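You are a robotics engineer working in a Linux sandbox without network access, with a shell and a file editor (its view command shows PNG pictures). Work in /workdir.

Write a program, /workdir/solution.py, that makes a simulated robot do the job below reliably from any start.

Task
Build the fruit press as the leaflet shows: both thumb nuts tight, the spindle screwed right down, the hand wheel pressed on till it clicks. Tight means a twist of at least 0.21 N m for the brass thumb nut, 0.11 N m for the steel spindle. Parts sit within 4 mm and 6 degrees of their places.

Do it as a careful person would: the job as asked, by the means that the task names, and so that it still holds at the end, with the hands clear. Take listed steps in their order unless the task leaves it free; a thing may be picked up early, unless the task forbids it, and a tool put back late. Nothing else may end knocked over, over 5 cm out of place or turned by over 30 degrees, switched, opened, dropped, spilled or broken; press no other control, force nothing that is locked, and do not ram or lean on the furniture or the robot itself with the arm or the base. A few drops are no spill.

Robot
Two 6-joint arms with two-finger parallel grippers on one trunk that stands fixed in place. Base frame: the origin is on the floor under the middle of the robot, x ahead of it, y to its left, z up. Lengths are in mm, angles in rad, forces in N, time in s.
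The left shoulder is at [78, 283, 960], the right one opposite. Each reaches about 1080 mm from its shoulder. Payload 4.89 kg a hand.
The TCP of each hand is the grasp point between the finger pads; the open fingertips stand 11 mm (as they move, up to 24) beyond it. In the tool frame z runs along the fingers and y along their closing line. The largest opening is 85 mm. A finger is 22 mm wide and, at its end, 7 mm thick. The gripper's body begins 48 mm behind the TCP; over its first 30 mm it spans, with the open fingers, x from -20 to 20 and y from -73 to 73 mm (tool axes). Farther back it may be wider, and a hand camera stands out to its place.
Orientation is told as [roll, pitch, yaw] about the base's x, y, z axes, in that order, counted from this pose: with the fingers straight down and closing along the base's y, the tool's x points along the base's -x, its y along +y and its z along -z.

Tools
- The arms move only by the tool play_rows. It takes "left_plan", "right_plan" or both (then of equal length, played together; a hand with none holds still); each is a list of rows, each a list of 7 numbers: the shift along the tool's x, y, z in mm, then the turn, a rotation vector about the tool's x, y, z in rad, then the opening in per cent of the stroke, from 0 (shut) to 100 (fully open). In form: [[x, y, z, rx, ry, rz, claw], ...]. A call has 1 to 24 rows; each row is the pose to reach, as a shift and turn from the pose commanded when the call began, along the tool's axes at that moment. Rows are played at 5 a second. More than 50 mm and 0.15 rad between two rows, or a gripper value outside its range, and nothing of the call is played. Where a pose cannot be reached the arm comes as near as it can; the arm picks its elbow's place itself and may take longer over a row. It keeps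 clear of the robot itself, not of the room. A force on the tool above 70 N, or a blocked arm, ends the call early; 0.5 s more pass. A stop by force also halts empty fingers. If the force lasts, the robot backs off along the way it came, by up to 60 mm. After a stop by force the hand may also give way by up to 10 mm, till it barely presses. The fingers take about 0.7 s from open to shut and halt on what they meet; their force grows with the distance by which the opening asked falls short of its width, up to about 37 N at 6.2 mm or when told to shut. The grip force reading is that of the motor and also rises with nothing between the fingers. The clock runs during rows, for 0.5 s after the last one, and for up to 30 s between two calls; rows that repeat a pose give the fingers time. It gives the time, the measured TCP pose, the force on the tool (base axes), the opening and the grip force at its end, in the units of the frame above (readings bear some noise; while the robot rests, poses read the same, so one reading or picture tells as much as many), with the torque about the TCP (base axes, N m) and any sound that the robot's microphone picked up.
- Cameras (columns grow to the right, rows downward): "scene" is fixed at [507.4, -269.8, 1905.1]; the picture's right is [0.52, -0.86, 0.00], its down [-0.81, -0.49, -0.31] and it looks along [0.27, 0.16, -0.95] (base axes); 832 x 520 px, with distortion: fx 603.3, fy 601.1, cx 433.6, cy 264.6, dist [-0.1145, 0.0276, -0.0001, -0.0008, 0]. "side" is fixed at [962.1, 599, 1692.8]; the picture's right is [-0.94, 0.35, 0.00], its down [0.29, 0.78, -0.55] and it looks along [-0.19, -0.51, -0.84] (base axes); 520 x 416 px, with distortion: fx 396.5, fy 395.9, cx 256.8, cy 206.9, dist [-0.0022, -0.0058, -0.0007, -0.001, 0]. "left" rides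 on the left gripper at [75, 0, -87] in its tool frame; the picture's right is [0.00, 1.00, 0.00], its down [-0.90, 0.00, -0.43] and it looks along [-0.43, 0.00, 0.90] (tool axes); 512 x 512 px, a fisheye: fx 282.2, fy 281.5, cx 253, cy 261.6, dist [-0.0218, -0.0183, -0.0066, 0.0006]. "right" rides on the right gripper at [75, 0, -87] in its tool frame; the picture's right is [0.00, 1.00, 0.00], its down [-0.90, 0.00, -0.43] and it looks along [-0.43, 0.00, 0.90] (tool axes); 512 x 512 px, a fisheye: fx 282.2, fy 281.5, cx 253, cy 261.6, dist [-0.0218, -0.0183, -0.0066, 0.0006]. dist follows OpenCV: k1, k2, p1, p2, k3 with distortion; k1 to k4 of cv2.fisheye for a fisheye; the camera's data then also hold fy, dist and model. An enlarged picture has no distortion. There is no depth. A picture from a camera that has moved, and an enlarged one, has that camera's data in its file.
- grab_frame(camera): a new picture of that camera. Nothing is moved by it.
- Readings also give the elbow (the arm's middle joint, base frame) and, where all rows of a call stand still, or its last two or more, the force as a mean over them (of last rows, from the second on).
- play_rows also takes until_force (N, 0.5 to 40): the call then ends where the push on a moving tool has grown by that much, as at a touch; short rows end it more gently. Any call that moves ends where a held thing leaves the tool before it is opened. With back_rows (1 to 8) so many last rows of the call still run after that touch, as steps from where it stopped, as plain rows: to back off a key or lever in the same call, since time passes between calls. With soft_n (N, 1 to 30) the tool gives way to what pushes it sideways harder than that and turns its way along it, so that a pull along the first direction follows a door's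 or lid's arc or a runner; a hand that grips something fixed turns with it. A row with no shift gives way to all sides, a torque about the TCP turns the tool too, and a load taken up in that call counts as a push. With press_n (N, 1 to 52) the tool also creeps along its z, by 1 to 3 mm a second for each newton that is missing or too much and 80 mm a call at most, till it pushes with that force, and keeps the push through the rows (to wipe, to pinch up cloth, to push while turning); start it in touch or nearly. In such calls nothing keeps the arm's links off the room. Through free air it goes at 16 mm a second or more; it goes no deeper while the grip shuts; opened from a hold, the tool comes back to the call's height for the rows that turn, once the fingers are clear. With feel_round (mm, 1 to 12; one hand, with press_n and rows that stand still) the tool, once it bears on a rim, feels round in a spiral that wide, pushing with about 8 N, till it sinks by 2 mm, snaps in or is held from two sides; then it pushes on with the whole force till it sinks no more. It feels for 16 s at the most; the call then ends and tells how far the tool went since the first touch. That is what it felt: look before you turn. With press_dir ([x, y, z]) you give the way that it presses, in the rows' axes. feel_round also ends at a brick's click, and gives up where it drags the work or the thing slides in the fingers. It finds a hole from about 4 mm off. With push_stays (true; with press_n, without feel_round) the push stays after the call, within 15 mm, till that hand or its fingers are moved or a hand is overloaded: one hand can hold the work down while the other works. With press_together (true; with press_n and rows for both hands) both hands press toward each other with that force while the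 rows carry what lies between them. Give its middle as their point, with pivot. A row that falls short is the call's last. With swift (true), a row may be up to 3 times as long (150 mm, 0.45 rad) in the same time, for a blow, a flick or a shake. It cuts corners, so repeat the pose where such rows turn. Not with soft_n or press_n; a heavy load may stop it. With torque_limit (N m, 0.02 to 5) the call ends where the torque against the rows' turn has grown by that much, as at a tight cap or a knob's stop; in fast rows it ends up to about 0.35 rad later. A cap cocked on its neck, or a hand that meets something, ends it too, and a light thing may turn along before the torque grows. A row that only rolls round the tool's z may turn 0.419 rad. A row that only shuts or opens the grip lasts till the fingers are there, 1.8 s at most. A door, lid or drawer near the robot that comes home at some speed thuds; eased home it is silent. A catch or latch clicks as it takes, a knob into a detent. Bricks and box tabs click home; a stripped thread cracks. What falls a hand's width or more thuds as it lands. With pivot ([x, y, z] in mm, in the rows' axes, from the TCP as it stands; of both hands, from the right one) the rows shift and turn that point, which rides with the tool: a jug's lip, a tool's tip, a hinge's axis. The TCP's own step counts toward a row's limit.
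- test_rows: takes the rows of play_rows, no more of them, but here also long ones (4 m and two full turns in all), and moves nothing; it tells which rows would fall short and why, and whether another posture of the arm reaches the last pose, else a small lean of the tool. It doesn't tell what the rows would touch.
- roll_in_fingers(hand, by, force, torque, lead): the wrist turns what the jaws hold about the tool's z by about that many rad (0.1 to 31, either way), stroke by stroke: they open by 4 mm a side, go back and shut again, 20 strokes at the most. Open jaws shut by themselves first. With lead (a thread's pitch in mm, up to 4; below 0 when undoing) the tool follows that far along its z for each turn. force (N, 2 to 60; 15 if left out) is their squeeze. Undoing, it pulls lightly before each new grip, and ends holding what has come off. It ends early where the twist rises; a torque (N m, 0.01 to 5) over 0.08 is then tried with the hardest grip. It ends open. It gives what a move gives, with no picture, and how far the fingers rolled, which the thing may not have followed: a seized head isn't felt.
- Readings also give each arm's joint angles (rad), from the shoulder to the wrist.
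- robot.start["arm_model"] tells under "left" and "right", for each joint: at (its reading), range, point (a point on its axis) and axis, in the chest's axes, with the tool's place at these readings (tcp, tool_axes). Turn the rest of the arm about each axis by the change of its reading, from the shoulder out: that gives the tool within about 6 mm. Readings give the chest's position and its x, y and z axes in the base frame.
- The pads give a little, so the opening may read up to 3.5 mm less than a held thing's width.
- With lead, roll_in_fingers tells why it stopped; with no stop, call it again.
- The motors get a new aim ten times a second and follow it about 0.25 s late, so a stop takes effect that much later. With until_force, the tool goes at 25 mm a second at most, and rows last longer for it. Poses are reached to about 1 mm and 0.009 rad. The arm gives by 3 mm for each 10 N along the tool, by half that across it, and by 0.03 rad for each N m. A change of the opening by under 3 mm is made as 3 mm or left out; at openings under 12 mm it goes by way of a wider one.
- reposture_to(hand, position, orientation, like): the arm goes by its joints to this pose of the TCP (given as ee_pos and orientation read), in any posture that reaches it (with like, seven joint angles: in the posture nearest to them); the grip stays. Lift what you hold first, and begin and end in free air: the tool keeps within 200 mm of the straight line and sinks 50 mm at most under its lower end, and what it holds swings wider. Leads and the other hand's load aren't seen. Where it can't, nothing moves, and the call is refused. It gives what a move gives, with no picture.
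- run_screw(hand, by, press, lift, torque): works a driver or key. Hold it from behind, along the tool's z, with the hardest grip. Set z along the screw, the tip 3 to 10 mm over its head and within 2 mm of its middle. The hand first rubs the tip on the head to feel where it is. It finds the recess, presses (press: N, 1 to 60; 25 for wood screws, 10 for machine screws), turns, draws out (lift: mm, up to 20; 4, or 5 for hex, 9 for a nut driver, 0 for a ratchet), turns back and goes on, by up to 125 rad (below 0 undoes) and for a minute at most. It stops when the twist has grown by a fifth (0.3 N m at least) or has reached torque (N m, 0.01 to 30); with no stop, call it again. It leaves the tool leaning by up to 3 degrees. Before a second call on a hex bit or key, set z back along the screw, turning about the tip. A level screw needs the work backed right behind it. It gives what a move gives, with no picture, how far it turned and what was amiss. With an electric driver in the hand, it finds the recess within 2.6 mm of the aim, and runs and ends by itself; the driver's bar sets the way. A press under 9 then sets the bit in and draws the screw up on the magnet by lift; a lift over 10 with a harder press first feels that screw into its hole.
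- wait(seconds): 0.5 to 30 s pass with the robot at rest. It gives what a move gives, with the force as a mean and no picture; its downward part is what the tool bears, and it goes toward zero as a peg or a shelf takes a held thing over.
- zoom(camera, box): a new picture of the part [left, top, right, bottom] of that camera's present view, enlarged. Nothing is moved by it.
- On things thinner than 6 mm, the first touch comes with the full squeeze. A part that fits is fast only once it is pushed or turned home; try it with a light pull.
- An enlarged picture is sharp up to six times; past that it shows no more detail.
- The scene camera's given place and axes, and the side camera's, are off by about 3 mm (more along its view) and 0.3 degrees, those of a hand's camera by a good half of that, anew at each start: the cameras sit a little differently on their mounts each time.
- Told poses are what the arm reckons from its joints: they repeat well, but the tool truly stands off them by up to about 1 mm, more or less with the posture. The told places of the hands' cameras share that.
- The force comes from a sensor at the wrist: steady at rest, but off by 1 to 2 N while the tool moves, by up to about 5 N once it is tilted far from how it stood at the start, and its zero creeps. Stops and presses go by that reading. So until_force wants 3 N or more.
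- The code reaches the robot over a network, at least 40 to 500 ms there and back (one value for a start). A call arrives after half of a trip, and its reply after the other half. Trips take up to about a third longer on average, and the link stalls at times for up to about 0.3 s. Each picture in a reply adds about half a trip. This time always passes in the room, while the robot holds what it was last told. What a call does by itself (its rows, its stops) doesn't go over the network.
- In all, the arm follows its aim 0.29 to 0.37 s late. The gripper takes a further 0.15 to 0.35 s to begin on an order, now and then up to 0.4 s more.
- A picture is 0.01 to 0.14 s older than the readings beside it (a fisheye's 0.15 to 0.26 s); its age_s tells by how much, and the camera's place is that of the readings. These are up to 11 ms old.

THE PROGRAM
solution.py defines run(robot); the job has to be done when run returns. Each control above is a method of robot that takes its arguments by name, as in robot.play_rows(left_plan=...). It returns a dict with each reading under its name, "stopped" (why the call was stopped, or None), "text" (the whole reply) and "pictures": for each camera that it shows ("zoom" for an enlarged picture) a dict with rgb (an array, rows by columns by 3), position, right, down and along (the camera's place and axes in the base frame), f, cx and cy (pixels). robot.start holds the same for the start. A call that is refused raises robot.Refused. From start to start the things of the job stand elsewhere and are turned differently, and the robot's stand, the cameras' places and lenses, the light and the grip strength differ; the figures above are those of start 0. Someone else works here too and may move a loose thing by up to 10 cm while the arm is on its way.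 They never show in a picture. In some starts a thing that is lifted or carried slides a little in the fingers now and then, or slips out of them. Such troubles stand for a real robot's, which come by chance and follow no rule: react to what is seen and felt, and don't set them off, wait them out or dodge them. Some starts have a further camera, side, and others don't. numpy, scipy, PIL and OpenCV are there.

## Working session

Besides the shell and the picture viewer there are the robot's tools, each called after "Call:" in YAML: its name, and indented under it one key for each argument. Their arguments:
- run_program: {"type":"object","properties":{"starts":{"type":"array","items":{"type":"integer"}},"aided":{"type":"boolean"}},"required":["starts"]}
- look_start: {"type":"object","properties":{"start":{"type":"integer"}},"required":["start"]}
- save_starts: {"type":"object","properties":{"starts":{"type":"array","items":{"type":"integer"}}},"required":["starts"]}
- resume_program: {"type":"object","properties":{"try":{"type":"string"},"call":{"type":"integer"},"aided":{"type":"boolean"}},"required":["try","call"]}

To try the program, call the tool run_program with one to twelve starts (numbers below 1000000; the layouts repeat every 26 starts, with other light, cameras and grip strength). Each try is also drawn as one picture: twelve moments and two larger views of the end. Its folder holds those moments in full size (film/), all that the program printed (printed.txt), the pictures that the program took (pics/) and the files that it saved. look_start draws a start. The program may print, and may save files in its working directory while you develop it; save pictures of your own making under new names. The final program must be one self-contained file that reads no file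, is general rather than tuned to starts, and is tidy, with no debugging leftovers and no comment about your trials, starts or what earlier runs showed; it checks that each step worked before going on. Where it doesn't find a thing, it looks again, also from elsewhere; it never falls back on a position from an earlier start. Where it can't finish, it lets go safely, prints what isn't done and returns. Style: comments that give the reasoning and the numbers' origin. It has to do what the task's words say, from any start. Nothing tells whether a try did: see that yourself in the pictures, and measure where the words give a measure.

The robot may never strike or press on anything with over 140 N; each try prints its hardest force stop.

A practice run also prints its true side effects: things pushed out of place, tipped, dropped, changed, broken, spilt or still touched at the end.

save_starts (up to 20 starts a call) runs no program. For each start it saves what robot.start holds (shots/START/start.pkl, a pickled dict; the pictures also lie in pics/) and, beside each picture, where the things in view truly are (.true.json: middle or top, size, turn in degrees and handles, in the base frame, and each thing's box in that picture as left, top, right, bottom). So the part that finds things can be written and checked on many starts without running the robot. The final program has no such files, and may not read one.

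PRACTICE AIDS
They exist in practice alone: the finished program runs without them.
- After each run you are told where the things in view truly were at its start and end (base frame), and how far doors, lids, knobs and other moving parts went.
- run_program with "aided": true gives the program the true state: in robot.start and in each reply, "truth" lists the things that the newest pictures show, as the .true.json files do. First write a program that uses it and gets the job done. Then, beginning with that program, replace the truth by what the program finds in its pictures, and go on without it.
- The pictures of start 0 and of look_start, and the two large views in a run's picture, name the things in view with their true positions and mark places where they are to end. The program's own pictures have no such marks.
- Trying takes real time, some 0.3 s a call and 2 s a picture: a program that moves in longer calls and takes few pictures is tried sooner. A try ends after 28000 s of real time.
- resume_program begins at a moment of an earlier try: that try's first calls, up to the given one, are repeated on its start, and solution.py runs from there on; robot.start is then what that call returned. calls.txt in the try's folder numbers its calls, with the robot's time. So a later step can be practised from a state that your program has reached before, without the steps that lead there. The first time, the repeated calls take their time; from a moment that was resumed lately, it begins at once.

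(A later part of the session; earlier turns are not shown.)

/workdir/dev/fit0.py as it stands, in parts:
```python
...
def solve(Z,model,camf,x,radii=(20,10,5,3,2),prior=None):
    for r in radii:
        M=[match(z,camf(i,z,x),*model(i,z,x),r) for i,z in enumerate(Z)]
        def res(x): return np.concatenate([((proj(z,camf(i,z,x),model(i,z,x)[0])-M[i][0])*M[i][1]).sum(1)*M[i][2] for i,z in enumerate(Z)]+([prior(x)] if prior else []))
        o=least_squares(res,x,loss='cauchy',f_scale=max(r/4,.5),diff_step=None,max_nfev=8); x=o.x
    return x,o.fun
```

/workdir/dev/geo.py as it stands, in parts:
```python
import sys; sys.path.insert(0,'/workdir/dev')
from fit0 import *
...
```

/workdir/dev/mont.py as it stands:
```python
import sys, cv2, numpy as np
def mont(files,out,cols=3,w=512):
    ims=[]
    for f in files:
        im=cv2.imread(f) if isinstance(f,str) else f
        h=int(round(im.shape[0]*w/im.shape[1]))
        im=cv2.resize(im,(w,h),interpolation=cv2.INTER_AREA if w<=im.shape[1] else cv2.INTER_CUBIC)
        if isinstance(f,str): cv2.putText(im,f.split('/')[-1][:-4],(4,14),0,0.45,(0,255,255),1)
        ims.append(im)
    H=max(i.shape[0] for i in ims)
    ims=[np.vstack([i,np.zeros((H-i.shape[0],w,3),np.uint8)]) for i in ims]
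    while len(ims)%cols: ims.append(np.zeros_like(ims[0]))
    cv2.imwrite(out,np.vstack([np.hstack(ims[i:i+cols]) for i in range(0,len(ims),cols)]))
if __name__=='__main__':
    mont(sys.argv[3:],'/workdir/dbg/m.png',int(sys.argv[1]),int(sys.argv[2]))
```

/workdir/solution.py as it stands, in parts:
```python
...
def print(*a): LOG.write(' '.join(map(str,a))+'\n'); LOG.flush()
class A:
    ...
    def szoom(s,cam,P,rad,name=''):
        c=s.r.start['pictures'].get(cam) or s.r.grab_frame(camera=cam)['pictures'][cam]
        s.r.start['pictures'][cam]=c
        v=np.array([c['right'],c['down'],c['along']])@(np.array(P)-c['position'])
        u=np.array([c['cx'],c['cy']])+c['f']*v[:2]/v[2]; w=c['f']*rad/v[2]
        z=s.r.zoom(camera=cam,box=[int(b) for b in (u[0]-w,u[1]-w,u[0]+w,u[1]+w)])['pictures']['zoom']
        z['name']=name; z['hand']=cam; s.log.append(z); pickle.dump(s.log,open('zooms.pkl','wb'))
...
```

View /workdir/dbg/m.png

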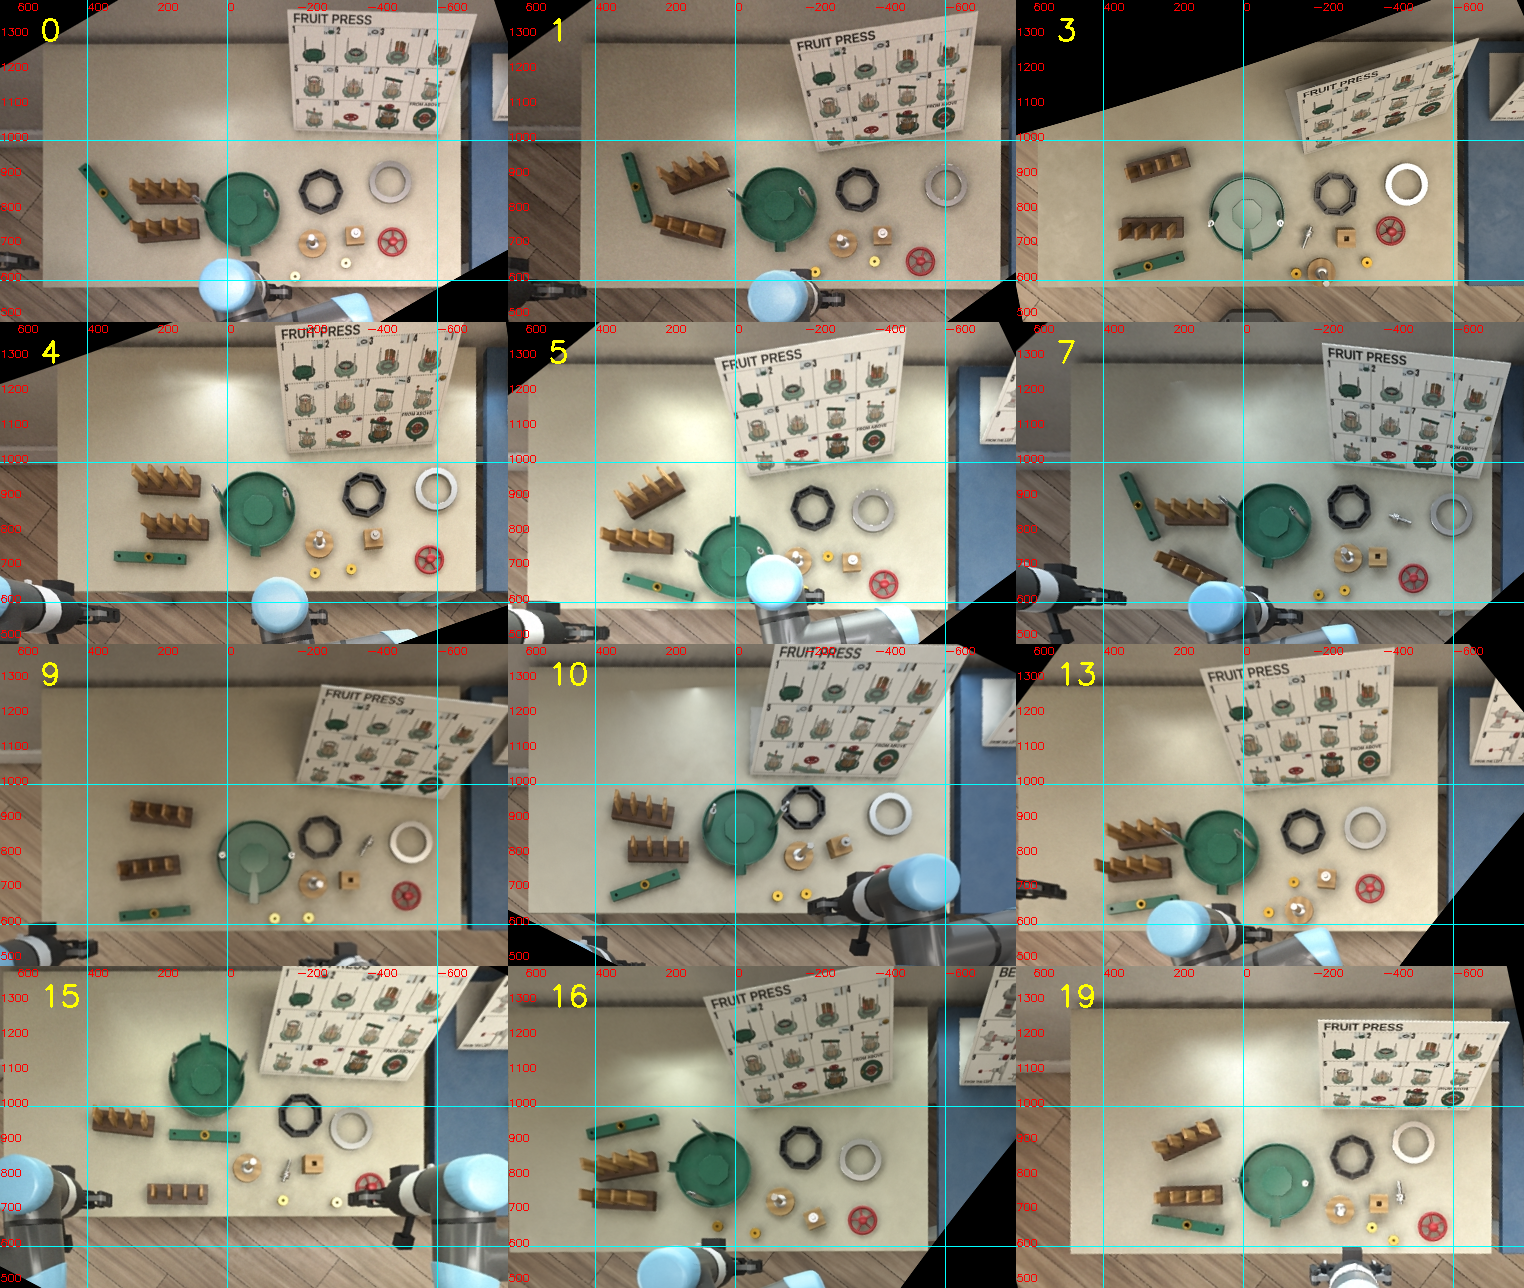

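```bash
mkdir -p /workdir/src && cd /workdir
cat > src/10_base.py <<'E'
"""Builds the fruit press of the leaflet with two arms.

The scene camera gives a plan of the table. Every grasp and every joint is then
measured from close by with the hand's own camera, by fitting the part's edges, and
is checked afterwards by touch and by another picture. Lengths are in mm, angles in
rad, forces in N. A pose is a 4 x 4 matrix; a part's frame has its origin under its
middle and z up. The parts' sizes were measured in the hand cameras' pictures.
"""
import itertools

import cv2
import numpy as np
from scipy.spatial.transform import Rotation

TABLE_Z = 740.0
X, Y, Z = np.eye(3)


class Trouble(Exception):
    """A step did not work; the message says what was seen or felt."""


# ---------------------------------------------------------------- poses

def pose(place=(0, 0, 0), turn=(0, 0, 0)):
    """The pose at a place, turned by a rotation vector."""
    T = np.eye(4)
    T[:3, :3] = cv2.Rodrigues(np.array(turn, float))[0]
    T[:3, 3] = place
    return T


def upright(x, y, z, yaw=0.0):
    return pose((x, y, z), yaw * Z)


def inverse(T):
    return np.linalg.inv(T)


def carry(T, points):
    return np.asarray(points, float) @ T[:3, :3].T + T[:3, 3]


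def shifted(T, by):
    """T moved along the base's axes."""
    return pose(by) @ T


def turn_of(T):
    return Rotation.from_matrix(T[:3, :3]).as_rotvec()


def yaw_of(T):
    return np.arctan2(T[1, 0] - T[0, 1], T[0, 0] + T[1, 1])


def tilt_of(T):
    return np.arccos(np.clip(T[2, 2], -1, 1))


def wrap(angle, period=2 * np.pi):
    return (angle + period / 2) % period - period / 2


def length(v):
    return np.linalg.norm(v, axis=-1)


def unit(v):
    return v / np.maximum(length(v), 1e-9)[..., None]


def apart(A, B):
    """The level distance between two poses."""
    return length(A[:2, 3] - B[:2, 3])


def heading(angle):
    return np.array([np.cos(angle), np.sin(angle), 0.0])

E
cat > src/20_shapes.py <<'E'

# ---------------------------------------------------------------- shapes

def rectangle(half_x, half_y):
    return np.array([[half_x, -half_y], [half_x, half_y], [-half_x, half_y], [-half_x, -half_y]])


def polygon(radius, sides):
    """A regular polygon with its corners on that radius and a side facing +x."""
    angles = (np.arange(sides) - 0.5) * 2 * np.pi / sides
    return radius * np.c_[np.cos(angles), np.sin(angles)]


def octagon(to_flat):
    return polygon(to_flat / np.cos(np.pi / 8), 8)


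class Shape:
    """A thing's edges, to find it in pictures, and its convex solids, to keep clear of it.

    An edge sample holds a point, its tangent, the normals of the two faces that meet
    there, and whether it shows as a crease when both faces are in view. Otherwise it
    counts only where it is the outline.
    """

    def __init__(self, period=0.0):
        self.period = period            # it looks the same after this turn; 0: it is round
        self.edges = np.zeros((0, 13))
        self.rods = []                  # cylinders: their outline depends on the viewpoint
        self.planes = np.zeros((0, 4))
        self.starts = []                # each solid's first plane
        self.skin = np.zeros((0, 3))    # points all over the solids

    def sweep(self, outline, profile, at=np.eye(4), creases=(), step=4.0):
        """Edges of a profile of (outward, z) swept round a polygon, or round the z axis.

        The profile runs anticlockwise round the material; creases are its indices.
        """
        profile = np.array(profile, float)
        along = unit(np.diff(profile, axis=0))
        faces = np.c_[along[:, 1], -along[:, 0]]
        for i, (out, z) in enumerate(profile[1:-1], 1):
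            if outline is None:
                angles = np.linspace(0, 2 * np.pi, max(20, int(2 * np.pi * out / step)), endpoint=False)
                normal = np.array([heading(a) for a in angles])
                points = normal * out + z * Z
                if abs(along[i, 0]) < 1e-6 and profile[i + 1, 1] - z > 6:
                    self.rods.append((carry(at, [z * Z, profile[i + 1, 1] * Z]), out))
            else:
                corners = np.c_[outline, np.zeros(len(outline))]
                sides = np.cross(unit(np.roll(corners, -1, 0) - corners), Z)
                before = np.roll(sides, 1, 0)
                corners = corners + out * (sides + before) / (1 + (sides * before).sum(1))[:, None] + z * Z
                runs = [self._run(a, b, step) for a, b in zip(corners, np.roll(corners, -1, 0))]
                points = np.vstack(runs)
                normal = np.repeat(sides, [len(run) for run in runs], 0)
                rise = profile[i + 1, 1] - z
                if abs(along[i, 0]) < 1e-6 and rise > 10:
                    for corner, a, b in zip(corners, sides, before):
                        self._add(at, self._run(corner, corner + rise * Z, step), Z, a, b, False)
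            a, b = (normal * face[0] + Z * face[1] for face in faces[i - 1:i + 1])
            self._add(at, points, np.cross(Z, normal), a, b, i in creases)
        return self

    def line(self, start, end, step=4.0):
        """An edge that shows from anywhere above."""
        start, end = np.array(start, float), np.array(end, float)
        self._add(np.eye(4), self._run(start, end, step), unit(end - start), Z, Z, True)
        return self

    @staticmethod
    def _run(a, b, step):
        count = max(4, int(length(b - a) / step))
        return a + (b - a) * ((np.arange(count) + 1) / (count + 1))[:, None]

    def _add(self, at, points, tangent, a, b, crease):
        ways = [np.broadcast_to(v, points.shape) @ at[:3, :3].T for v in (tangent, a, b)]
        self.edges = np.vstack([self.edges, np.c_[(carry(at, points), *ways, np.full(len(points), crease))]])

    def solid(self, outline, low, high, at=np.eye(4), step=5.0):
        """An upright prism on a convex polygon."""
        corners = np.c_[outline, np.zeros(len(outline))]
        ahead = np.roll(corners, -1, 0)
        normals = np.vstack([np.cross(unit(ahead - corners), Z), Z, -Z]) @ at[:3, :3].T
        anchors = carry(at, np.vstack([corners, high * Z, low * Z]))
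        self.starts.append(len(self.planes))
        self.planes = np.vstack([self.planes, np.c_[normals, -(normals * anchors).sum(1)]])
        rim = np.vstack([np.linspace(a, b, int(length(b - a) / step) + 1, endpoint=False)
                         for a, b in zip(corners, ahead)])
        middle = corners.mean(0)
        depth = int(length(rim - middle).min() / step) + 1
        skin = [rim + z * Z for z in np.linspace(low, high, int((high - low) / step) + 2)]
        skin += [(middle + (rim - middle) * k / depth + z * Z)[::max(1, depth // max(k, 1))]
                 for k in range(depth) for z in (low, high)]
        self.skin = np.vstack([self.skin, carry(at, np.vstack(skin))])
        self.bounds = self.skin.min(0), self.skin.max(0)
        return self

    def box(self, xs, ys, zs, step=5.0):
        outline = rectangle(abs(xs[1] - xs[0]) / 2, abs(ys[1] - ys[0]) / 2) + [np.mean(xs), np.mean(ys)]
        return self.solid(outline, min(zs), max(zs), step=step)

    def wall(self, inner, outer, low, high, sides):
        """A ring of prisms, with these distances from the axis to its flats."""
        half = np.tan(np.pi / sides)
        piece = np.array([[inner, -inner * half], [outer, -outer * half], [outer, outer * half], [inner, inner * half]])
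        for k in range(sides):
            self.solid(piece, low, high, upright(0, 0, 0, 2 * np.pi * k / sides), step=8.0)
        return self

    def distance(self, points, limit):
        """How near the points (in the shape's frame) come to the solids, up to limit."""
        points = points[((points > self.bounds[0] - limit) & (points < self.bounds[1] + limit)).all(1)]
        if not len(points):
            return limit
        heights = self.planes[:, :3] @ points.T + self.planes[:, 3:]
        return min(limit, np.maximum.reduceat(heights, self.starts).min())

    def hides(self, points, eye, skin):
        """Which points the solids, grown by skin, hide from the eye (all in the shape's frame)."""
        if not self.starts:
            return np.zeros(len(points), bool)
        height = self.planes[:, :3] @ points.T + self.planes[:, 3:] - skin
        slope = self.planes[:, :3] @ (eye - points).T
        crossing = -height / np.where(np.abs(slope) < 1e-9, 1e-9, slope)
        enters = np.maximum.reduceat(np.where(slope <= -1e-9, crossing, 0), self.starts)
        leaves = np.minimum.reduceat(np.where(slope > -1e-9, crossing, 1), self.starts)
        return (np.maximum(enters, 0) < np.minimum(leaves, 1)).any(0)

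    def outline(self, eye):
        """Points and tangents of the edges that face the eye (in the shape's frame)."""
        points, tangents, a, b = (self.edges[:, k:k + 3] for k in (0, 3, 6, 9))
        sight = unit(eye - points)
        front_a, front_b = (a * sight).sum(1) > 0, (b * sight).sum(1) > 0
        shown = (front_a != front_b) | (front_a & front_b & (self.edges[:, 12] > 0))
        points, tangents = [points[shown]], [tangents[shown]]
        for ends, radius in self.rods:
            axis = unit(ends[1] - ends[0])
            across = np.cross(axis, eye - ends[0])
            if length(across) > 2.5 * radius:
                near = radius / length(across)
                for side in (1, -1):
                    out = side * np.sqrt(1 - near ** 2) * unit(across) + near * np.cross(unit(across), axis)
                    points.append(self._run(*ends, 3.0) + radius * out)
                    tangents.append(np.tile(axis, (len(points[-1]), 1)))
        return np.vstack(points), np.vstack(tangents)


def slab(height, bevel=0.4, low=0.0, out=0.0):
    """The profile of a flat part with a bevelled top edge; its top's edge is index 3."""
    return [(out - 1, low), (out, low), (out, height - bevel), (out - bevel, height), (out - bevel - 1, height)]


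def hole(radius, top):
    """The profile of a hole's mouth; its edge is index 1."""
    return [(radius + 1, top), (radius, top), (radius, top - 1)]


# Heights are counted from each part's own foot.
POST_X, SHOULDER, STUD_TOP = 85.0, 165.0, 199.0
FLOOR, BOSS = 36.0, 42.0                # the pan's floor and the octagon on it
RING_H, SLOT_R, SLOT_FLOOR = 16.0, 50.0, 4.0
STAVE_H, HOOP_H, HOOP_ROOF = 95.0, 14.0, 2.0
PLATE_H, BAR_H, BUSH_H, NUT_H = 104.0, 18.0, 21.0, 14.0
COLLAR_LOW, COLLAR_TOP, SPINDLE_H, COLLAR_R = 36.0, 54.0, 66.0, 13.0
WHEEL_H, BLOCK_H, BLOCK_FLOOR = 22.0, 33.0, 6.0
RACK_H, RACK_FLOOR, RACK_SLOTS = 22.0, 8.0, (-63.0, -21.0, 21.0, 63.0)
TABLE_HALF = np.array([350.0, 600.0])


def pan_shape():
    """The posts stand on the x axis and the spout points along -y."""
    pan = Shape(2 * np.pi)
    pan.sweep(None, [(100, 30), (102.3, 31), (104.1, 47.6), (103.2, 48.8), (101, 48.8)], step=6)
    pan.edges = pan.edges[(np.abs(pan.edges[:, 0]) > 20) | (pan.edges[:, 1] > 0)]
    pan.sweep(octagon(40), [(0, FLOOR), (0, BOSS), (-1, BOSS)], creases=[1])
    for side in (1, -1):
        at = pose(side * POST_X * X)
        pan.sweep(None, [(6, 90), (7.5, 90), (7.5, SHOULDER), (6, SHOULDER)], at, creases=[2])
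        pan.sweep(None, [(3, SHOULDER), (3.8, SHOULDER), (3.8, 196.5), (3, STUD_TOP), (2, STUD_TOP)], at, creases=[3])
        pan.solid(polygon(7.5, 12), FLOOR, SHOULDER, at).solid(polygon(3.8, 8), SHOULDER, STUD_TOP - 0.5, at)
        pan.line((side * 14, -106, 47), (side * 14, -126, 47))
    pan.edges = pan.edges[np.abs(pan.edges[:, 2] - 90) > 0.1]
    pan.line((-11, -126, FLOOR), (11, -126, FLOOR))
    pan.solid(polygon(102, 24), 30, FLOOR, step=12).solid(octagon(40), FLOOR, BOSS, step=12)
    pan.solid(polygon(94, 16), 0, 30, step=12)      # round all the feet
    return pan.wall(100.3, 103, FLOOR, 48.5, 24).box((-14, 14), (-126, -102), (33, 47))


def ring_shape():
    ring = Shape(np.pi / 4)
    ring.sweep(octagon(50), [(0, 0), (9, 0), (9, RING_H), (-9, RING_H), (-9, 0), (0, 0)], creases=[2, 3])
    for k in range(8):
        ring.sweep(rectangle(5.45, 16.5), hole(0, RING_H), upright(0, 0, 0, k * np.pi / 4) @ pose(SLOT_R * X),
                   creases=[1], step=7)
    return ring.wall(41, 59, 0, RING_H, 8)


def stave_shape():
    stave = Shape(np.pi)
    profile = [(-3, 0), (-1.5, 0), (0, 3), (0, STAVE_H - 3), (-1.5, STAVE_H), (-3, STAVE_H)]
    stave.sweep(rectangle(15, 4), profile, creases=[3], step=2.5)
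    return stave.solid(rectangle(15, 4), 3, STAVE_H - 3).solid(rectangle(13.5, 2.5), 0, STAVE_H)


def hoop_shape():
    profile = [(59, 0), (60.5, 0), (60.5, 13), (59.5, HOOP_H), (43.4, HOOP_H), (42.4, 13), (42.4, 0), (44, 0)]
    return Shape().sweep(None, profile, creases=[3, 4]).wall(42.6, 59.8, 0, HOOP_H - 0.5, 24)


def plate_shape():
    plate = Shape().sweep(None, slab(14, 1, out=40), creases=[3])
    plate.sweep(None, [(19, 14), (18, 14), (8, 20)], creases=[1])
    plate.sweep(None, [(9, 19), (8, 20), (8, PLATE_H - 1), (7, PLATE_H), (6, PLATE_H)], creases=[3])
    return plate.solid(polygon(40, 20), 0, 13.5, step=8).solid(polygon(8, 12), 14, PLATE_H - 0.5)


def bar_shape():
    bar = Shape(np.pi).sweep(rectangle(100, 14), slab(BAR_H), creases=[3])
    for side in (1, -1):
        bar.sweep(None, hole(4.8, BAR_H), pose(side * POST_X * X), creases=[1])
    bar.sweep(None, [(12, BAR_H), (12, BUSH_H), (7.3, BUSH_H), (6.3, BUSH_H - 1)], creases=[1, 2], step=2.5)
    return bar.solid(rectangle(100, 14), 0, BAR_H).solid(polygon(12, 12), BAR_H, BUSH_H)


def nut_shape():
    profile = [(7, 0), (8, 0), (8, 4.5), (13.7, 4.5), (14.4, 5.2), (14.4, 13.2), (13.7, NUT_H), (4.2, NUT_H), (4.2, 13)]
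    nut = Shape().sweep(None, profile, creases=[6, 7], step=2)
    return nut.solid(polygon(14.3, 16), 5, NUT_H - 0.3).solid(polygon(8, 12), 0, 5)


def spindle_shape():
    profile = [(2, 0), (3.8, 0), (4.8, 1), (4.8, 7), (5.5, 8), (5.5, COLLAR_LOW), (12.8, COLLAR_LOW),
               (12.8, COLLAR_TOP), (6, COLLAR_TOP), (6, SPINDLE_H - 1), (5, SPINDLE_H), (4, SPINDLE_H)]
    spindle = Shape().sweep(None, profile, creases=[6, 7, 10], step=2)
    spindle.solid(polygon(4.8, 8), 0.5, COLLAR_LOW).solid(polygon(6, 12), COLLAR_TOP, SPINDLE_H - 0.5)
    return spindle.solid(polygon(12.8, 16), COLLAR_LOW, COLLAR_TOP)


def wheel_shape():
    tube = [(37 + 4.7 * np.cos(a), 4.7 + 4.7 * np.sin(a)) for a in np.arange(-5, 14) * np.pi / 8]
    wheel = Shape().sweep(None, tube)
    wheel.sweep(None, [(13, 9), (12.4, 10), (12.4, 19.5), (11.5, 21), (8, WHEEL_H), (0, WHEEL_H + 0.5)], step=2.5)
    return wheel.wall(33, 41, 0.5, 9, 16).solid(polygon(12.4, 12), 0, 20.5).solid(polygon(33, 12), 2, 7, step=10)


def block_shape():
    block = Shape(np.pi / 2).sweep(rectangle(25, 25), slab(BLOCK_H), creases=[3])
    block.sweep(rectangle(7, 7), hole(0, BLOCK_H), creases=[1])
    return block.wall(7, 25, 0, BLOCK_H, 4)


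def rack_shape():
    rack = Shape(np.pi).sweep(rectangle(25, 84), slab(RACK_H), creases=[3])
    return rack.solid(rectangle(25, 84), 0, RACK_H, step=8)


def leaflet_shape():
    """An A3 sheet that faces -x, leaning back by 25 degrees; the origin is its lower edge's middle."""
    back, top = 297 * np.sin(0.44), 297 * np.cos(0.44)
    corners = [(0, 210, 0), (0, -210, 0), (back, -210, top), (back, 210, top)]
    leaflet = Shape(2 * np.pi)
    for start, end in zip(corners, corners[1:] + corners[:1]):
        leaflet.line(start, end, step=8)
    return leaflet.solid(np.array([[0, 0], [back + 70, 0], [back, top]]), -210, 210, pose(turn=X * np.pi / 2), step=30)


def table_shape():
    table = Shape(np.pi)
    corners = np.c_[rectangle(*TABLE_HALF), np.zeros(4)]
    for k in (1, 2, 3):                 # the far edge meets the wall and hardly shows
        table.line(corners[k], corners[(k + 1) % 4], step=10)
    return table


SHAPES = {"pan": pan_shape(), "ring": ring_shape(), "stave": stave_shape(), "hoop": hoop_shape(),
          "plate": plate_shape(), "bar": bar_shape(), "nut": nut_shape(), "spindle": spindle_shape(),
          "wheel": wheel_shape(), "block": block_shape(), "rack": rack_shape(), "leaflet": leaflet_shape(),
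          "table": table_shape()}


# ---------------------------------------------------------------- the gripper, in tool axes

FULL_GAP = 85.3
CAMERA = pose((75, 0, -87))
CAMERA[:3, :3] = np.array([[0, 1, 0], [-0.9026, 0, -0.4305], [-0.4305, 0, 0.9026]]).T


def fingertip(gap):
    """How far the tips stand beyond the TCP: they swing on 57.5 mm links, from 11 mm when open."""
    return np.sqrt(57.5 ** 2 - (gap / 2 - 5.5) ** 2) - 32.9


GRIPPERS = {}


def gripper_shape(gap):
    """The hand with its camera at this opening; its edges are those of the pads."""
    gap = min(round(gap), FULL_GAP) if gap < FULL_GAP - 0.5 else FULL_GAP
    if gap not in GRIPPERS:
        g, t = gap / 2, fingertip(gap)
        hand = Shape()
        for s in (1, -1):
            hand.box((-11, 11), (s * g, s * (g + 7)), (t - 37.5, t), step=4)
            hand.box((-7.5, 7.5), (s * (g + 7), s * (g + 13.5)), (t - 40, t - 6))
            hand.box((-16, 16), (s * (g + 1), s * (g + 14)), (t - 56, t - 39), step=6)
            elbow = np.array([s * (57 + 0.22 * g), -65 - 0.45 * g])
            links = ((s * (g + 14), t - 46), (s * (g + 27), t - 50), 13.5), \
                    ((s * (g + 27), t - 50), elbow, 13.5), ((s * (g + 7), t - 52), (s * 13, -80), 19.5)
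            for start, end, half in links:
                start, end = np.array(start), np.array(end)
                way = unit(end - start)
                axes = np.array([way, [-way[1], way[0]]])
                outline = rectangle(length(end - start) / 2 + 3, 7) @ axes + (start + end) / 2
                hand.solid(outline, -half, half, pose(turn=np.ones(3) * 2 * np.pi / 27 ** 0.5), step=6)
        hand.box((-15, 15), (-24, 24), (-80, -48), step=7).box((-20, 20), (-44, 44), (-95, -62), step=7)
        hand.solid(polygon(39, 16), -200, -95, step=9).box((-56, -31), (-18, 18), (-120, -80), step=7)
        hand.solid(rectangle(16, 15), -27, -1, CAMERA, step=7).box((35, 70), (-8, 8), (-124, -100), step=8)
        GRIPPERS[gap] = hand
    return GRIPPERS[gap]


def pads_shape():
    """The open pads' edges that the hand's camera sees: a gauge for how it sits on its mount."""
    pads, g, t = Shape(), FULL_GAP / 2, fingertip(FULL_GAP)
    for s in (1, -1):
        for start, end in (((-11, g, t - 36), (-11, g, t - 5)), ((-6, g, t), (6, g, t)),
                           ((11, g + 1.25, t - 37), (11, g + 1.25, t - 5)),
                           ((11, g + 6.6, t - 37), (11, g + 6.6, t - 5)),
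                           ((11, g + 1.3, t - 37.2), (11, g + 6.6, t - 37.2)),
                           ((9.8, g, t - 1.2), (9.8, g + 6.6, t - 1.2))):
            pads.line(np.array(start) * [1, s, 1], np.array(end) * [1, s, 1], step=1.2)
    pads.edges[:, 6:12] = np.tile(-Z, 2)
    return pads

E
cat > src/30_vision.py <<'E'

# ---------------------------------------------------------------- pictures

def sample(image, pixels):
    """Bilinear values at pixels (... x 2); zero outside the image."""
    flat = np.clip(pixels, -1e4, 1e4).reshape(-1, 2).astype(np.float32)
    padded = np.resize(flat, (-(-len(flat) // 512), 512, 2))
    values = cv2.remap(image, padded, None, cv2.INTER_LINEAR)
    return values.reshape(-1, *image.shape[2:])[:len(flat)].reshape(*pixels.shape[:-1], *image.shape[2:])


def edge_field(image, blur, faint=1.2):
    """Per pixel (cos, sin) of twice the edge's direction, fading out under a slope of faint.

    All clear edges count alike, so that neither the light nor the colours matter.
    """
    dx, dy = (cv2.Sobel(image, cv2.CV_32F, k, 1 - k, scale=1 / 8) for k in (1, 0))
    xx, yy, xy = ((a * b).mean(2) for a, b in ((dx, dx), (dy, dy), (dx, dy)))
    power = xx + yy
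    local = cv2.GaussianBlur(power, (0, 0), 2.5)    # dividing by it thins wide, soft edges
    field = np.dstack([xx - yy, 2 * xy]) / (0.6 * power + 0.4 * local + faint ** 2)[..., None]
    return cv2.GaussianBlur(field, (0, 0), blur)


def doubled(tangents):
    """What edge_field gives on edges that run along these 2-D tangents."""
    t = unit(tangents)
    return np.stack([t[..., 1] ** 2 - t[..., 0] ** 2, -2 * t[..., 0] * t[..., 1]], -1)


def camera_pose(picture):
    T = pose(picture["position"])
    T[:3, :3] = Rotation.from_matrix(np.array([picture[k] for k in ("right", "down", "along")]).T).as_matrix()
    return T


class View:
    """An undistorted picture with its camera; a hand's view also knows the tool's pose."""

    def __init__(self, rgb, camera, f, centre, known=None):
        self.rgb, self.f, self.centre = rgb, f, np.array(centre, float)
        self.camera, self.tool, self.blockers = camera, None, []
        self.known = np.ones(rgb.shape[:2], np.float32) if known is None else known
        # The root evens out the grain and the contrast between dark and bright places.
        self.image = cv2.GaussianBlur(16 * np.sqrt(rgb.astype(np.float32)), (0, 0), 0.8)
        self.fields = {}

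    @property
    def eye(self):
        return self.camera[:3, 3]

    def project(self, points):
        local = (points - self.eye) @ self.camera[:3, :3]
        return local[..., :2] / np.maximum(local[..., 2:], 1e-3) * self.f + self.centre

    def inside(self, pixels):
        return sample(self.known, pixels) > 0.99

    def pixel_size(self, point):
        return (point - self.eye) @ self.camera[:3, 2] / self.f

    def field(self, shrink):
        if shrink not in self.fields:
            small = cv2.resize(self.image, None, fx=1 / shrink, fy=1 / shrink, interpolation=cv2.INTER_AREA)
            self.fields[shrink] = edge_field(small, 0.8)
        return self.fields[shrink]

    def visible(self, shape, T, others=()):
        """The edge points and tangents of a shape at T that neither it nor the others hide."""
        eye = carry(inverse(T), self.eye)
        points, tangents = shape.outline(eye)
        keep = ~shape.hides(points, eye, -0.45)
        points, tangents = carry(T, points[keep]), tangents[keep] @ T[:3, :3].T
        keep = self.inside(self.project(points))
        for other, at, skin in [(*other, 0.8) for other in others] + self.blockers:
            into = inverse(at)
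            keep[keep] = ~other.hides(carry(into, points[keep]), carry(into, self.eye), skin)
        return points[keep], tangents[keep]

    def plan(self, low, size, cell, z):
        """The picture laid flat on the plane at height z, with where it is known; rows run along y."""
        xs, ys = (low[k] + cell * np.arange(size[k]) for k in (0, 1))
        points = np.stack([*np.meshgrid(xs, ys), np.full(size[::-1], z)], -1)
        coarse = cell / self.pixel_size(points[size[1] // 2, size[0] // 2])
        image = cv2.GaussianBlur(self.image, (0, 0), coarse / 2.5) if coarse > 2 else self.image
        pixels = self.project(points)
        return sample(image, pixels), cv2.erode(np.uint8(self.inside(pixels)), np.ones((5, 5)))


def stitch(pictures):
    """One view from enlarged pictures of one camera; they share its axes, but not their exposure."""
    f = np.median([p["f"] for p in pictures])
    boxes = np.array([(np.array([[0, 0], p["rgb"].shape[1::-1]]) - [p["cx"], p["cy"]]) * f / p["f"] for p in pictures])
    centre = -boxes[:, 0].min(0)
    size = tuple(int(n) for n in boxes[:, 1].max(0) + centre)
    total, weight = np.zeros((*size[::-1], 3), np.float32), np.zeros(size[::-1], np.float32)
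    for p in pictures:
        scale = f / p["f"]
        warp = np.c_[scale * np.eye(2), centre - scale * np.array([p["cx"], p["cy"]])]
        ramps = [np.clip(np.minimum(np.arange(n), np.arange(n)[::-1]) - 2, 0, 40) for n in p["rgb"].shape[:2]]
        share = cv2.warpAffine(np.outer(*ramps).astype(np.float32), warp, size)
        tile = cv2.warpAffine(p["rgb"].astype(np.float32), warp, size)
        shared = (share > 0) & (weight > 0)
        if shared.sum() > 500:
            tile *= np.median(total[shared] / weight[shared, None] / np.maximum(tile[shared], 1), 0)
        total += tile * share[..., None]
        weight += share
    known = cv2.erode(np.float32(weight > 0), np.ones((7, 7)))
    return View(total / np.maximum(weight, 1e-6)[..., None], camera_pose(pictures[0]), f, centre, known)


# ---------------------------------------------------------------- finding shapes in pictures

def spot(view, shape, rest, low, high, yaws=None, cell=2.0, count=6):
    """Likely poses, best first, of a shape that lies as in rest anywhere between low and high.

    Its edges are matched, height by height, with the picture laid flat at that height.
    """
    middle = np.r_[(np.array(low) + high) / 2, TABLE_Z]
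    eye = carry(inverse(rest), Z * (view.eye[2] - TABLE_Z))
    points, tangents = shape.outline(eye)
    keep = ~shape.hides(points, eye, -0.45)
    points, tangents = carry(rest, points[keep]), tangents[keep] @ rest[:3, :3].T
    # Heights are lumped as far as the slant of the view allows: one cell of parallax.
    slant = (length(middle[:2] - view.eye[:2]) + length(np.subtract(high, low)) / 3) / (view.eye[2] - TABLE_Z)
    layers = np.round(points[:, 2] * slant / (2 * cell))
    half = int(length(points[:, :2]).max() / cell) + 2
    origin = np.array(low) - half * cell
    size = [cv2.getOptimalDFTSize(int((high[k] - low[k]) / cell) + 2 * half + 1) for k in (0, 1)]
    spectra = {}
    for layer in np.unique(layers):
        flat, known = view.plan(origin, size, cell, TABLE_Z + points[layers == layer, 2].mean())
        spectra[layer] = cv2.dft(edge_field(flat, 0.7, 2.5) * known[..., None])
    if yaws is None:
        period = shape.period if rest[2, 2] > 0.9 else 2 * np.pi
        yaws = np.linspace(0, period, int(period * half / 2.5) + 1, endpoint=False)
    span = tuple(slice(half, half + int((high[k] - low[k]) / cell) + 1) for k in (1, 0))
    best = best_yaw = None
    for yaw in yaws:
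        turn = upright(0, 0, 0, yaw)
        cells = np.round(carry(turn, points)[:, :2] / cell).astype(int)
        ways = doubled(carry(turn, tangents)[:, :2])
        total = 0
        for layer, spectrum in spectra.items():
            kernel, own = np.zeros_like(spectrum), layers == layer
            np.add.at(kernel, (cells[own, 1], cells[own, 0]), ways[own])
            total = total + cv2.mulSpectrums(spectrum, cv2.dft(kernel), 0, conjB=True)
        score = cv2.idft(total, flags=cv2.DFT_SCALE)[span][..., 0] / len(points)
        if best is None:
            best, best_yaw = score.copy(), np.full(score.shape, yaw)
        best_yaw[score > best] = yaw
        best = np.maximum(best, score)
    rows, columns = np.nonzero(best >= cv2.dilate(best, np.ones((7, 7))))
    order = np.argsort(-best[rows, columns])[:count]
    return [upright(low[0] + cell * c, low[1] + cell * r, TABLE_Z, best_yaw[r, c]) @ rest
            for r, c in zip(rows[order], columns[order])]


def flows(view, points, frame):
    """Pixels that the points move per mm along, and per rad about, the frame's axes: n x 2 x 6."""
    axes, arms = frame[:3, :3].T, points - frame[:3, 3]
    moves = [np.broadcast_to(axis, points.shape) for axis in axes] + [np.cross(axis, arms) for axis in axes]
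    pixels = view.project(points)
    return np.stack([(view.project(points + 1e-4 * move) - pixels) / 1e-4 for move in moves], -1)


def nudged(T, frame, change):
    return frame @ pose(change[:3], change[3:]) @ inverse(frame) @ T


def settle(view, shape, T, frame, spans, others):
    """The best match on a grid of shifts and turns of the frame, within spans."""
    points, tangents = view.visible(shape, T, others)
    if len(points) < 12:
        return T
    thin = slice(None, None, len(points) // 250 + 1)
    points, tangents = points[thin], tangents[thin]
    ways = doubled(view.project(points + 0.1 * tangents) - view.project(points))
    reach = np.sqrt((flows(view, points, frame) ** 2).sum(1).mean(0)) * spans      # in pixels
    shrink = 1
    while np.prod(2 * np.floor(reach / (1.5 * shrink)) + 1) > 6000:
        shrink *= 2
    steps = np.floor(reach / (1.5 * shrink)).astype(int)
    grids = [np.arange(-n, n + 1) / max(n, 1) * span for n, span in zip(steps, spans)]
    shifts = np.array(list(itertools.product(*grids[:3]))) @ frame[:3, :3].T
    found = []
    for turn in itertools.product(*grids[3:]):
        turned = carry(nudged(np.eye(4), frame, np.r_[0, 0, 0, turn]), points)
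        pixels = (view.project(turned + shifts[:, None]) + 0.5) / shrink - 0.5
        scores = (sample(view.field(shrink), pixels) * ways).sum(2).mean(1)
        found.append((scores.max(), np.r_[shifts[scores.argmax()] @ frame[:3, :3], turn]))
    T = nudged(T, frame, max(found, key=lambda pair: pair[0])[1])
    return settle(view, shape, T, frame, spans / np.maximum(steps, 1) * 1.5 * (steps > 0), others) if shrink > 1 else T


def nearest_edges(view, points, tangents, reach):
    """Each point's normal in the picture, how far along it an edge lies, and how clear that is (0 to 1)."""
    pixels = view.project(points)
    along = unit(view.project(points + 0.1 * tangents) - pixels)
    normals = along[:, ::-1] * [1, -1]
    offsets = np.arange(-reach - 1, reach + 1.01, 0.5)
    line = sum(sample(view.image, (pixels + k * along)[:, None] + offsets[:, None] * normals[:, None])
               for k in (-2, 0, 2)) / 3
    slope, offsets = length(line[:, 2:] - line[:, :-2]), offsets[1:-1]
    peak = (slope[:, 1:-1] >= slope[:, 2:]) & (slope[:, 1:-1] >= slope[:, :-2])
    k = np.argmax(peak * slope[:, 1:-1] * np.exp(-0.5 * (offsets[1:-1] / reach) ** 2), 1)
    n = np.arange(len(k))
    a, b, c = slope[n, k], slope[n, k + 1], slope[n, k + 2]
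    offset = offsets[k + 1] + 0.25 * np.clip((a - c) / np.minimum(a - 2 * b + c, -1e-6), -2, 2)
    return normals, offset, peak[n, k] * b ** 2 / (b ** 2 + 16)


def fit(view, shape, T, spans, frame=None, others=()):
    """The pose near T that fits the picture best, and the share of its edges that were found.

    spans are how far it may be off: three shifts and three turns of the frame (its own if none).
    """
    spans = np.array(spans, float)
    frame = T if frame is None else frame
    start = T
    T = settle(view, shape, T, frame, spans, others)
    for reach in (5, 3, 2):
        points, tangents = view.visible(shape, T, others)
        if len(points) < 12:
            return start, 0.0
        normals, offset, clear = nearest_edges(view, points, tangents, reach)
        slopes = np.einsum("ni,nik->nk", normals, flows(view, points, frame)) * spans
        moved = inverse(frame) @ T @ inverse(start) @ frame
        so_far = np.r_[moved[:3, 3], turn_of(moved)] / np.maximum(spans, 1e-9) * (spans > 0)
        change = np.zeros(6)
        for _ in range(6):
            # Neighbouring samples err together, so all of them count as 40, good to a pixel each.
            weight = clear / (1 + ((offset - slopes @ change) / (0.35 * reach)) ** 2) * min(1, 40 / len(points))
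            change = np.linalg.solve(slopes.T * weight @ slopes + 4 * np.eye(6), slopes.T * weight @ offset - 4 * so_far)
        T = nudged(T, frame, change * spans)
    points, tangents = view.visible(shape, T, others)
    if len(points) < 12:
        return start, 0.0
    _, offset, clear = nearest_edges(view, points, tangents, 5)
    tolerance = max(1.2, 0.35 / view.pixel_size(T[:3, 3]))
    return T, float(np.mean(clear / (1 + (offset / tolerance) ** 4)))

E
cat > dev/lib.py <<'E'
import glob, sys, pickle, time, json
import numpy as np, cv2
np.set_printoptions(suppress=True,precision=2,linewidth=200)
for f in sorted(glob.glob('/workdir/src/*.py')): exec(compile(open(f).read(),f,'exec'))
sys.path.insert(0,'/workdir/dev')
from mont import mont
def vz(z,mount=None):
    v=View(z['rgb'],camera_pose(z),z['f'],(z['cx'],z['cy'])); v.tool=v.camera@inverse(CAMERA)
    if mount is not None: v.camera=v.tool@mount
    return v
def overlay(v,items,k=1.0,txt=None):
    im=cv2.resize(np.uint8(np.clip(v.rgb[:,:,::-1],0,255)),None,fx=k,fy=k,interpolation=cv2.INTER_CUBIC)
    for j,it in enumerate(items):
        P=it if isinstance(it,np.ndarray) else v.visible(*it)[0]
        for u in v.project(P):
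            if np.abs(u).max()<9000: cv2.circle(im,tuple(np.int32(((u+.5)*k-.5)*16)),13,[(0,255,255),(255,0,255),(255,255,0),(0,0,255)][j%4],-1,cv2.LINE_AA,4)
    if txt: cv2.putText(im,txt,(4,18),0,0.6,(0,0,0),3); cv2.putText(im,txt,(4,18),0,0.6,(255,255,255),1)
    return im
def six(T): return np.r_[T[:3,3],np.degrees(turn_of(T))]
E
cat > /tmp/c.py <<'E'
exec(open('/workdir/dev/lib.py').read())
G=pickle.load(open('/workdir/dbg/grip.pkl','rb')); Zs=pickle.load(open('/workdir/dbg/geom.pkl','rb'))
print(len(gripper_shape(30).skin),{k:(len(s.edges),len(s.skin)) for k,s in SHAPES.items()})
M={}; ims=[]
for h,ids in (('left',(0,1)),('right',(2,3))):
    v=stitch([G[i] for i in ids]); v.camera=CAMERA
    t=time.time(); T,q=fit(v,pads_shape(),np.eye(4),[5,5,5,0,0,0]); print(h,six(T),q,time.time()-t)
    T,q=fit(v,pads_shape(),T,[1.5,1.5,1.5,.004,.004,.004],frame=pose((0,0,0))); M[h]=inverse(T)@CAMERA
    print(h,six(M[h]@inverse(CAMERA))[3:]*17.45,M[h][:3,3]-CAMERA[:3,3],q)
    ims.append(overlay(v,[(pads_shape(),T)],1.2))
cv2.imwrite('/workdir/dbg/m.png',np.vstack([i[:500,:1500] for i in ims]))
z=json.load(open('/workdir/runs/002_start0/pics/001_zoom.json')); C=camera_pose(z)
def ray(u): return C[:3,:3]@np.r_[(np.array(u)-[z['cx'],z['cy']])/z['f'],1]
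b=[C[:3,3]+ray(u)*(741-C[2,3])/ray(u)[2] for u in ((118,286),(487,497))]; print(b,length(b[0]-b[1])); w=unit(b[1]-b[0])
for u,p in zip(((247,35),(706,273)),b):
    s=((p-C[:3,3])@w)/(ray(u)@w); print(C[:3,3]+ray(u)*s-p)
pickle.dump(M,open('/workdir/dbg/mount0.pkl','wb'))
E
python3 /tmp/c.py
```

```text
3676 {'pan': (542, 4104), 'ring': (480, 864), 'stave': (260, 746), 'hoop': (483, 1200), 'plate': (273, 604), 'bar': (444, 914), 'nut': (246, 264), 'spindle': (240, 296), 'wheel': (1089, 1088), 'block': (192, 552), 'rack': (342, 466), 'leaflet': (178, 488), 'table': (260, 0)}
left [1.19 0.09 2.18 0.   0.   0.  ] 0.904016168493066 0.12892913818359375
left [-0.47 -0.11  0.34] [-1.17 -0.1  -2.17] 0.9071263787375647
right [ 1.08 -1.33 -0.92  0.    0.    0.  ] 0.9091238818735037 0.1257188320159912
right [-0.04  0.11 -0.28] [-1.09  1.3   0.93] 0.9118992112082864
[array([1028.19, -190.71,  741.  ]), array([1017.27, -608.85,  741.  ])] 418.27837893099377
[138.58  -3.62 276.19]
[150.59  -3.93 261.16]
```

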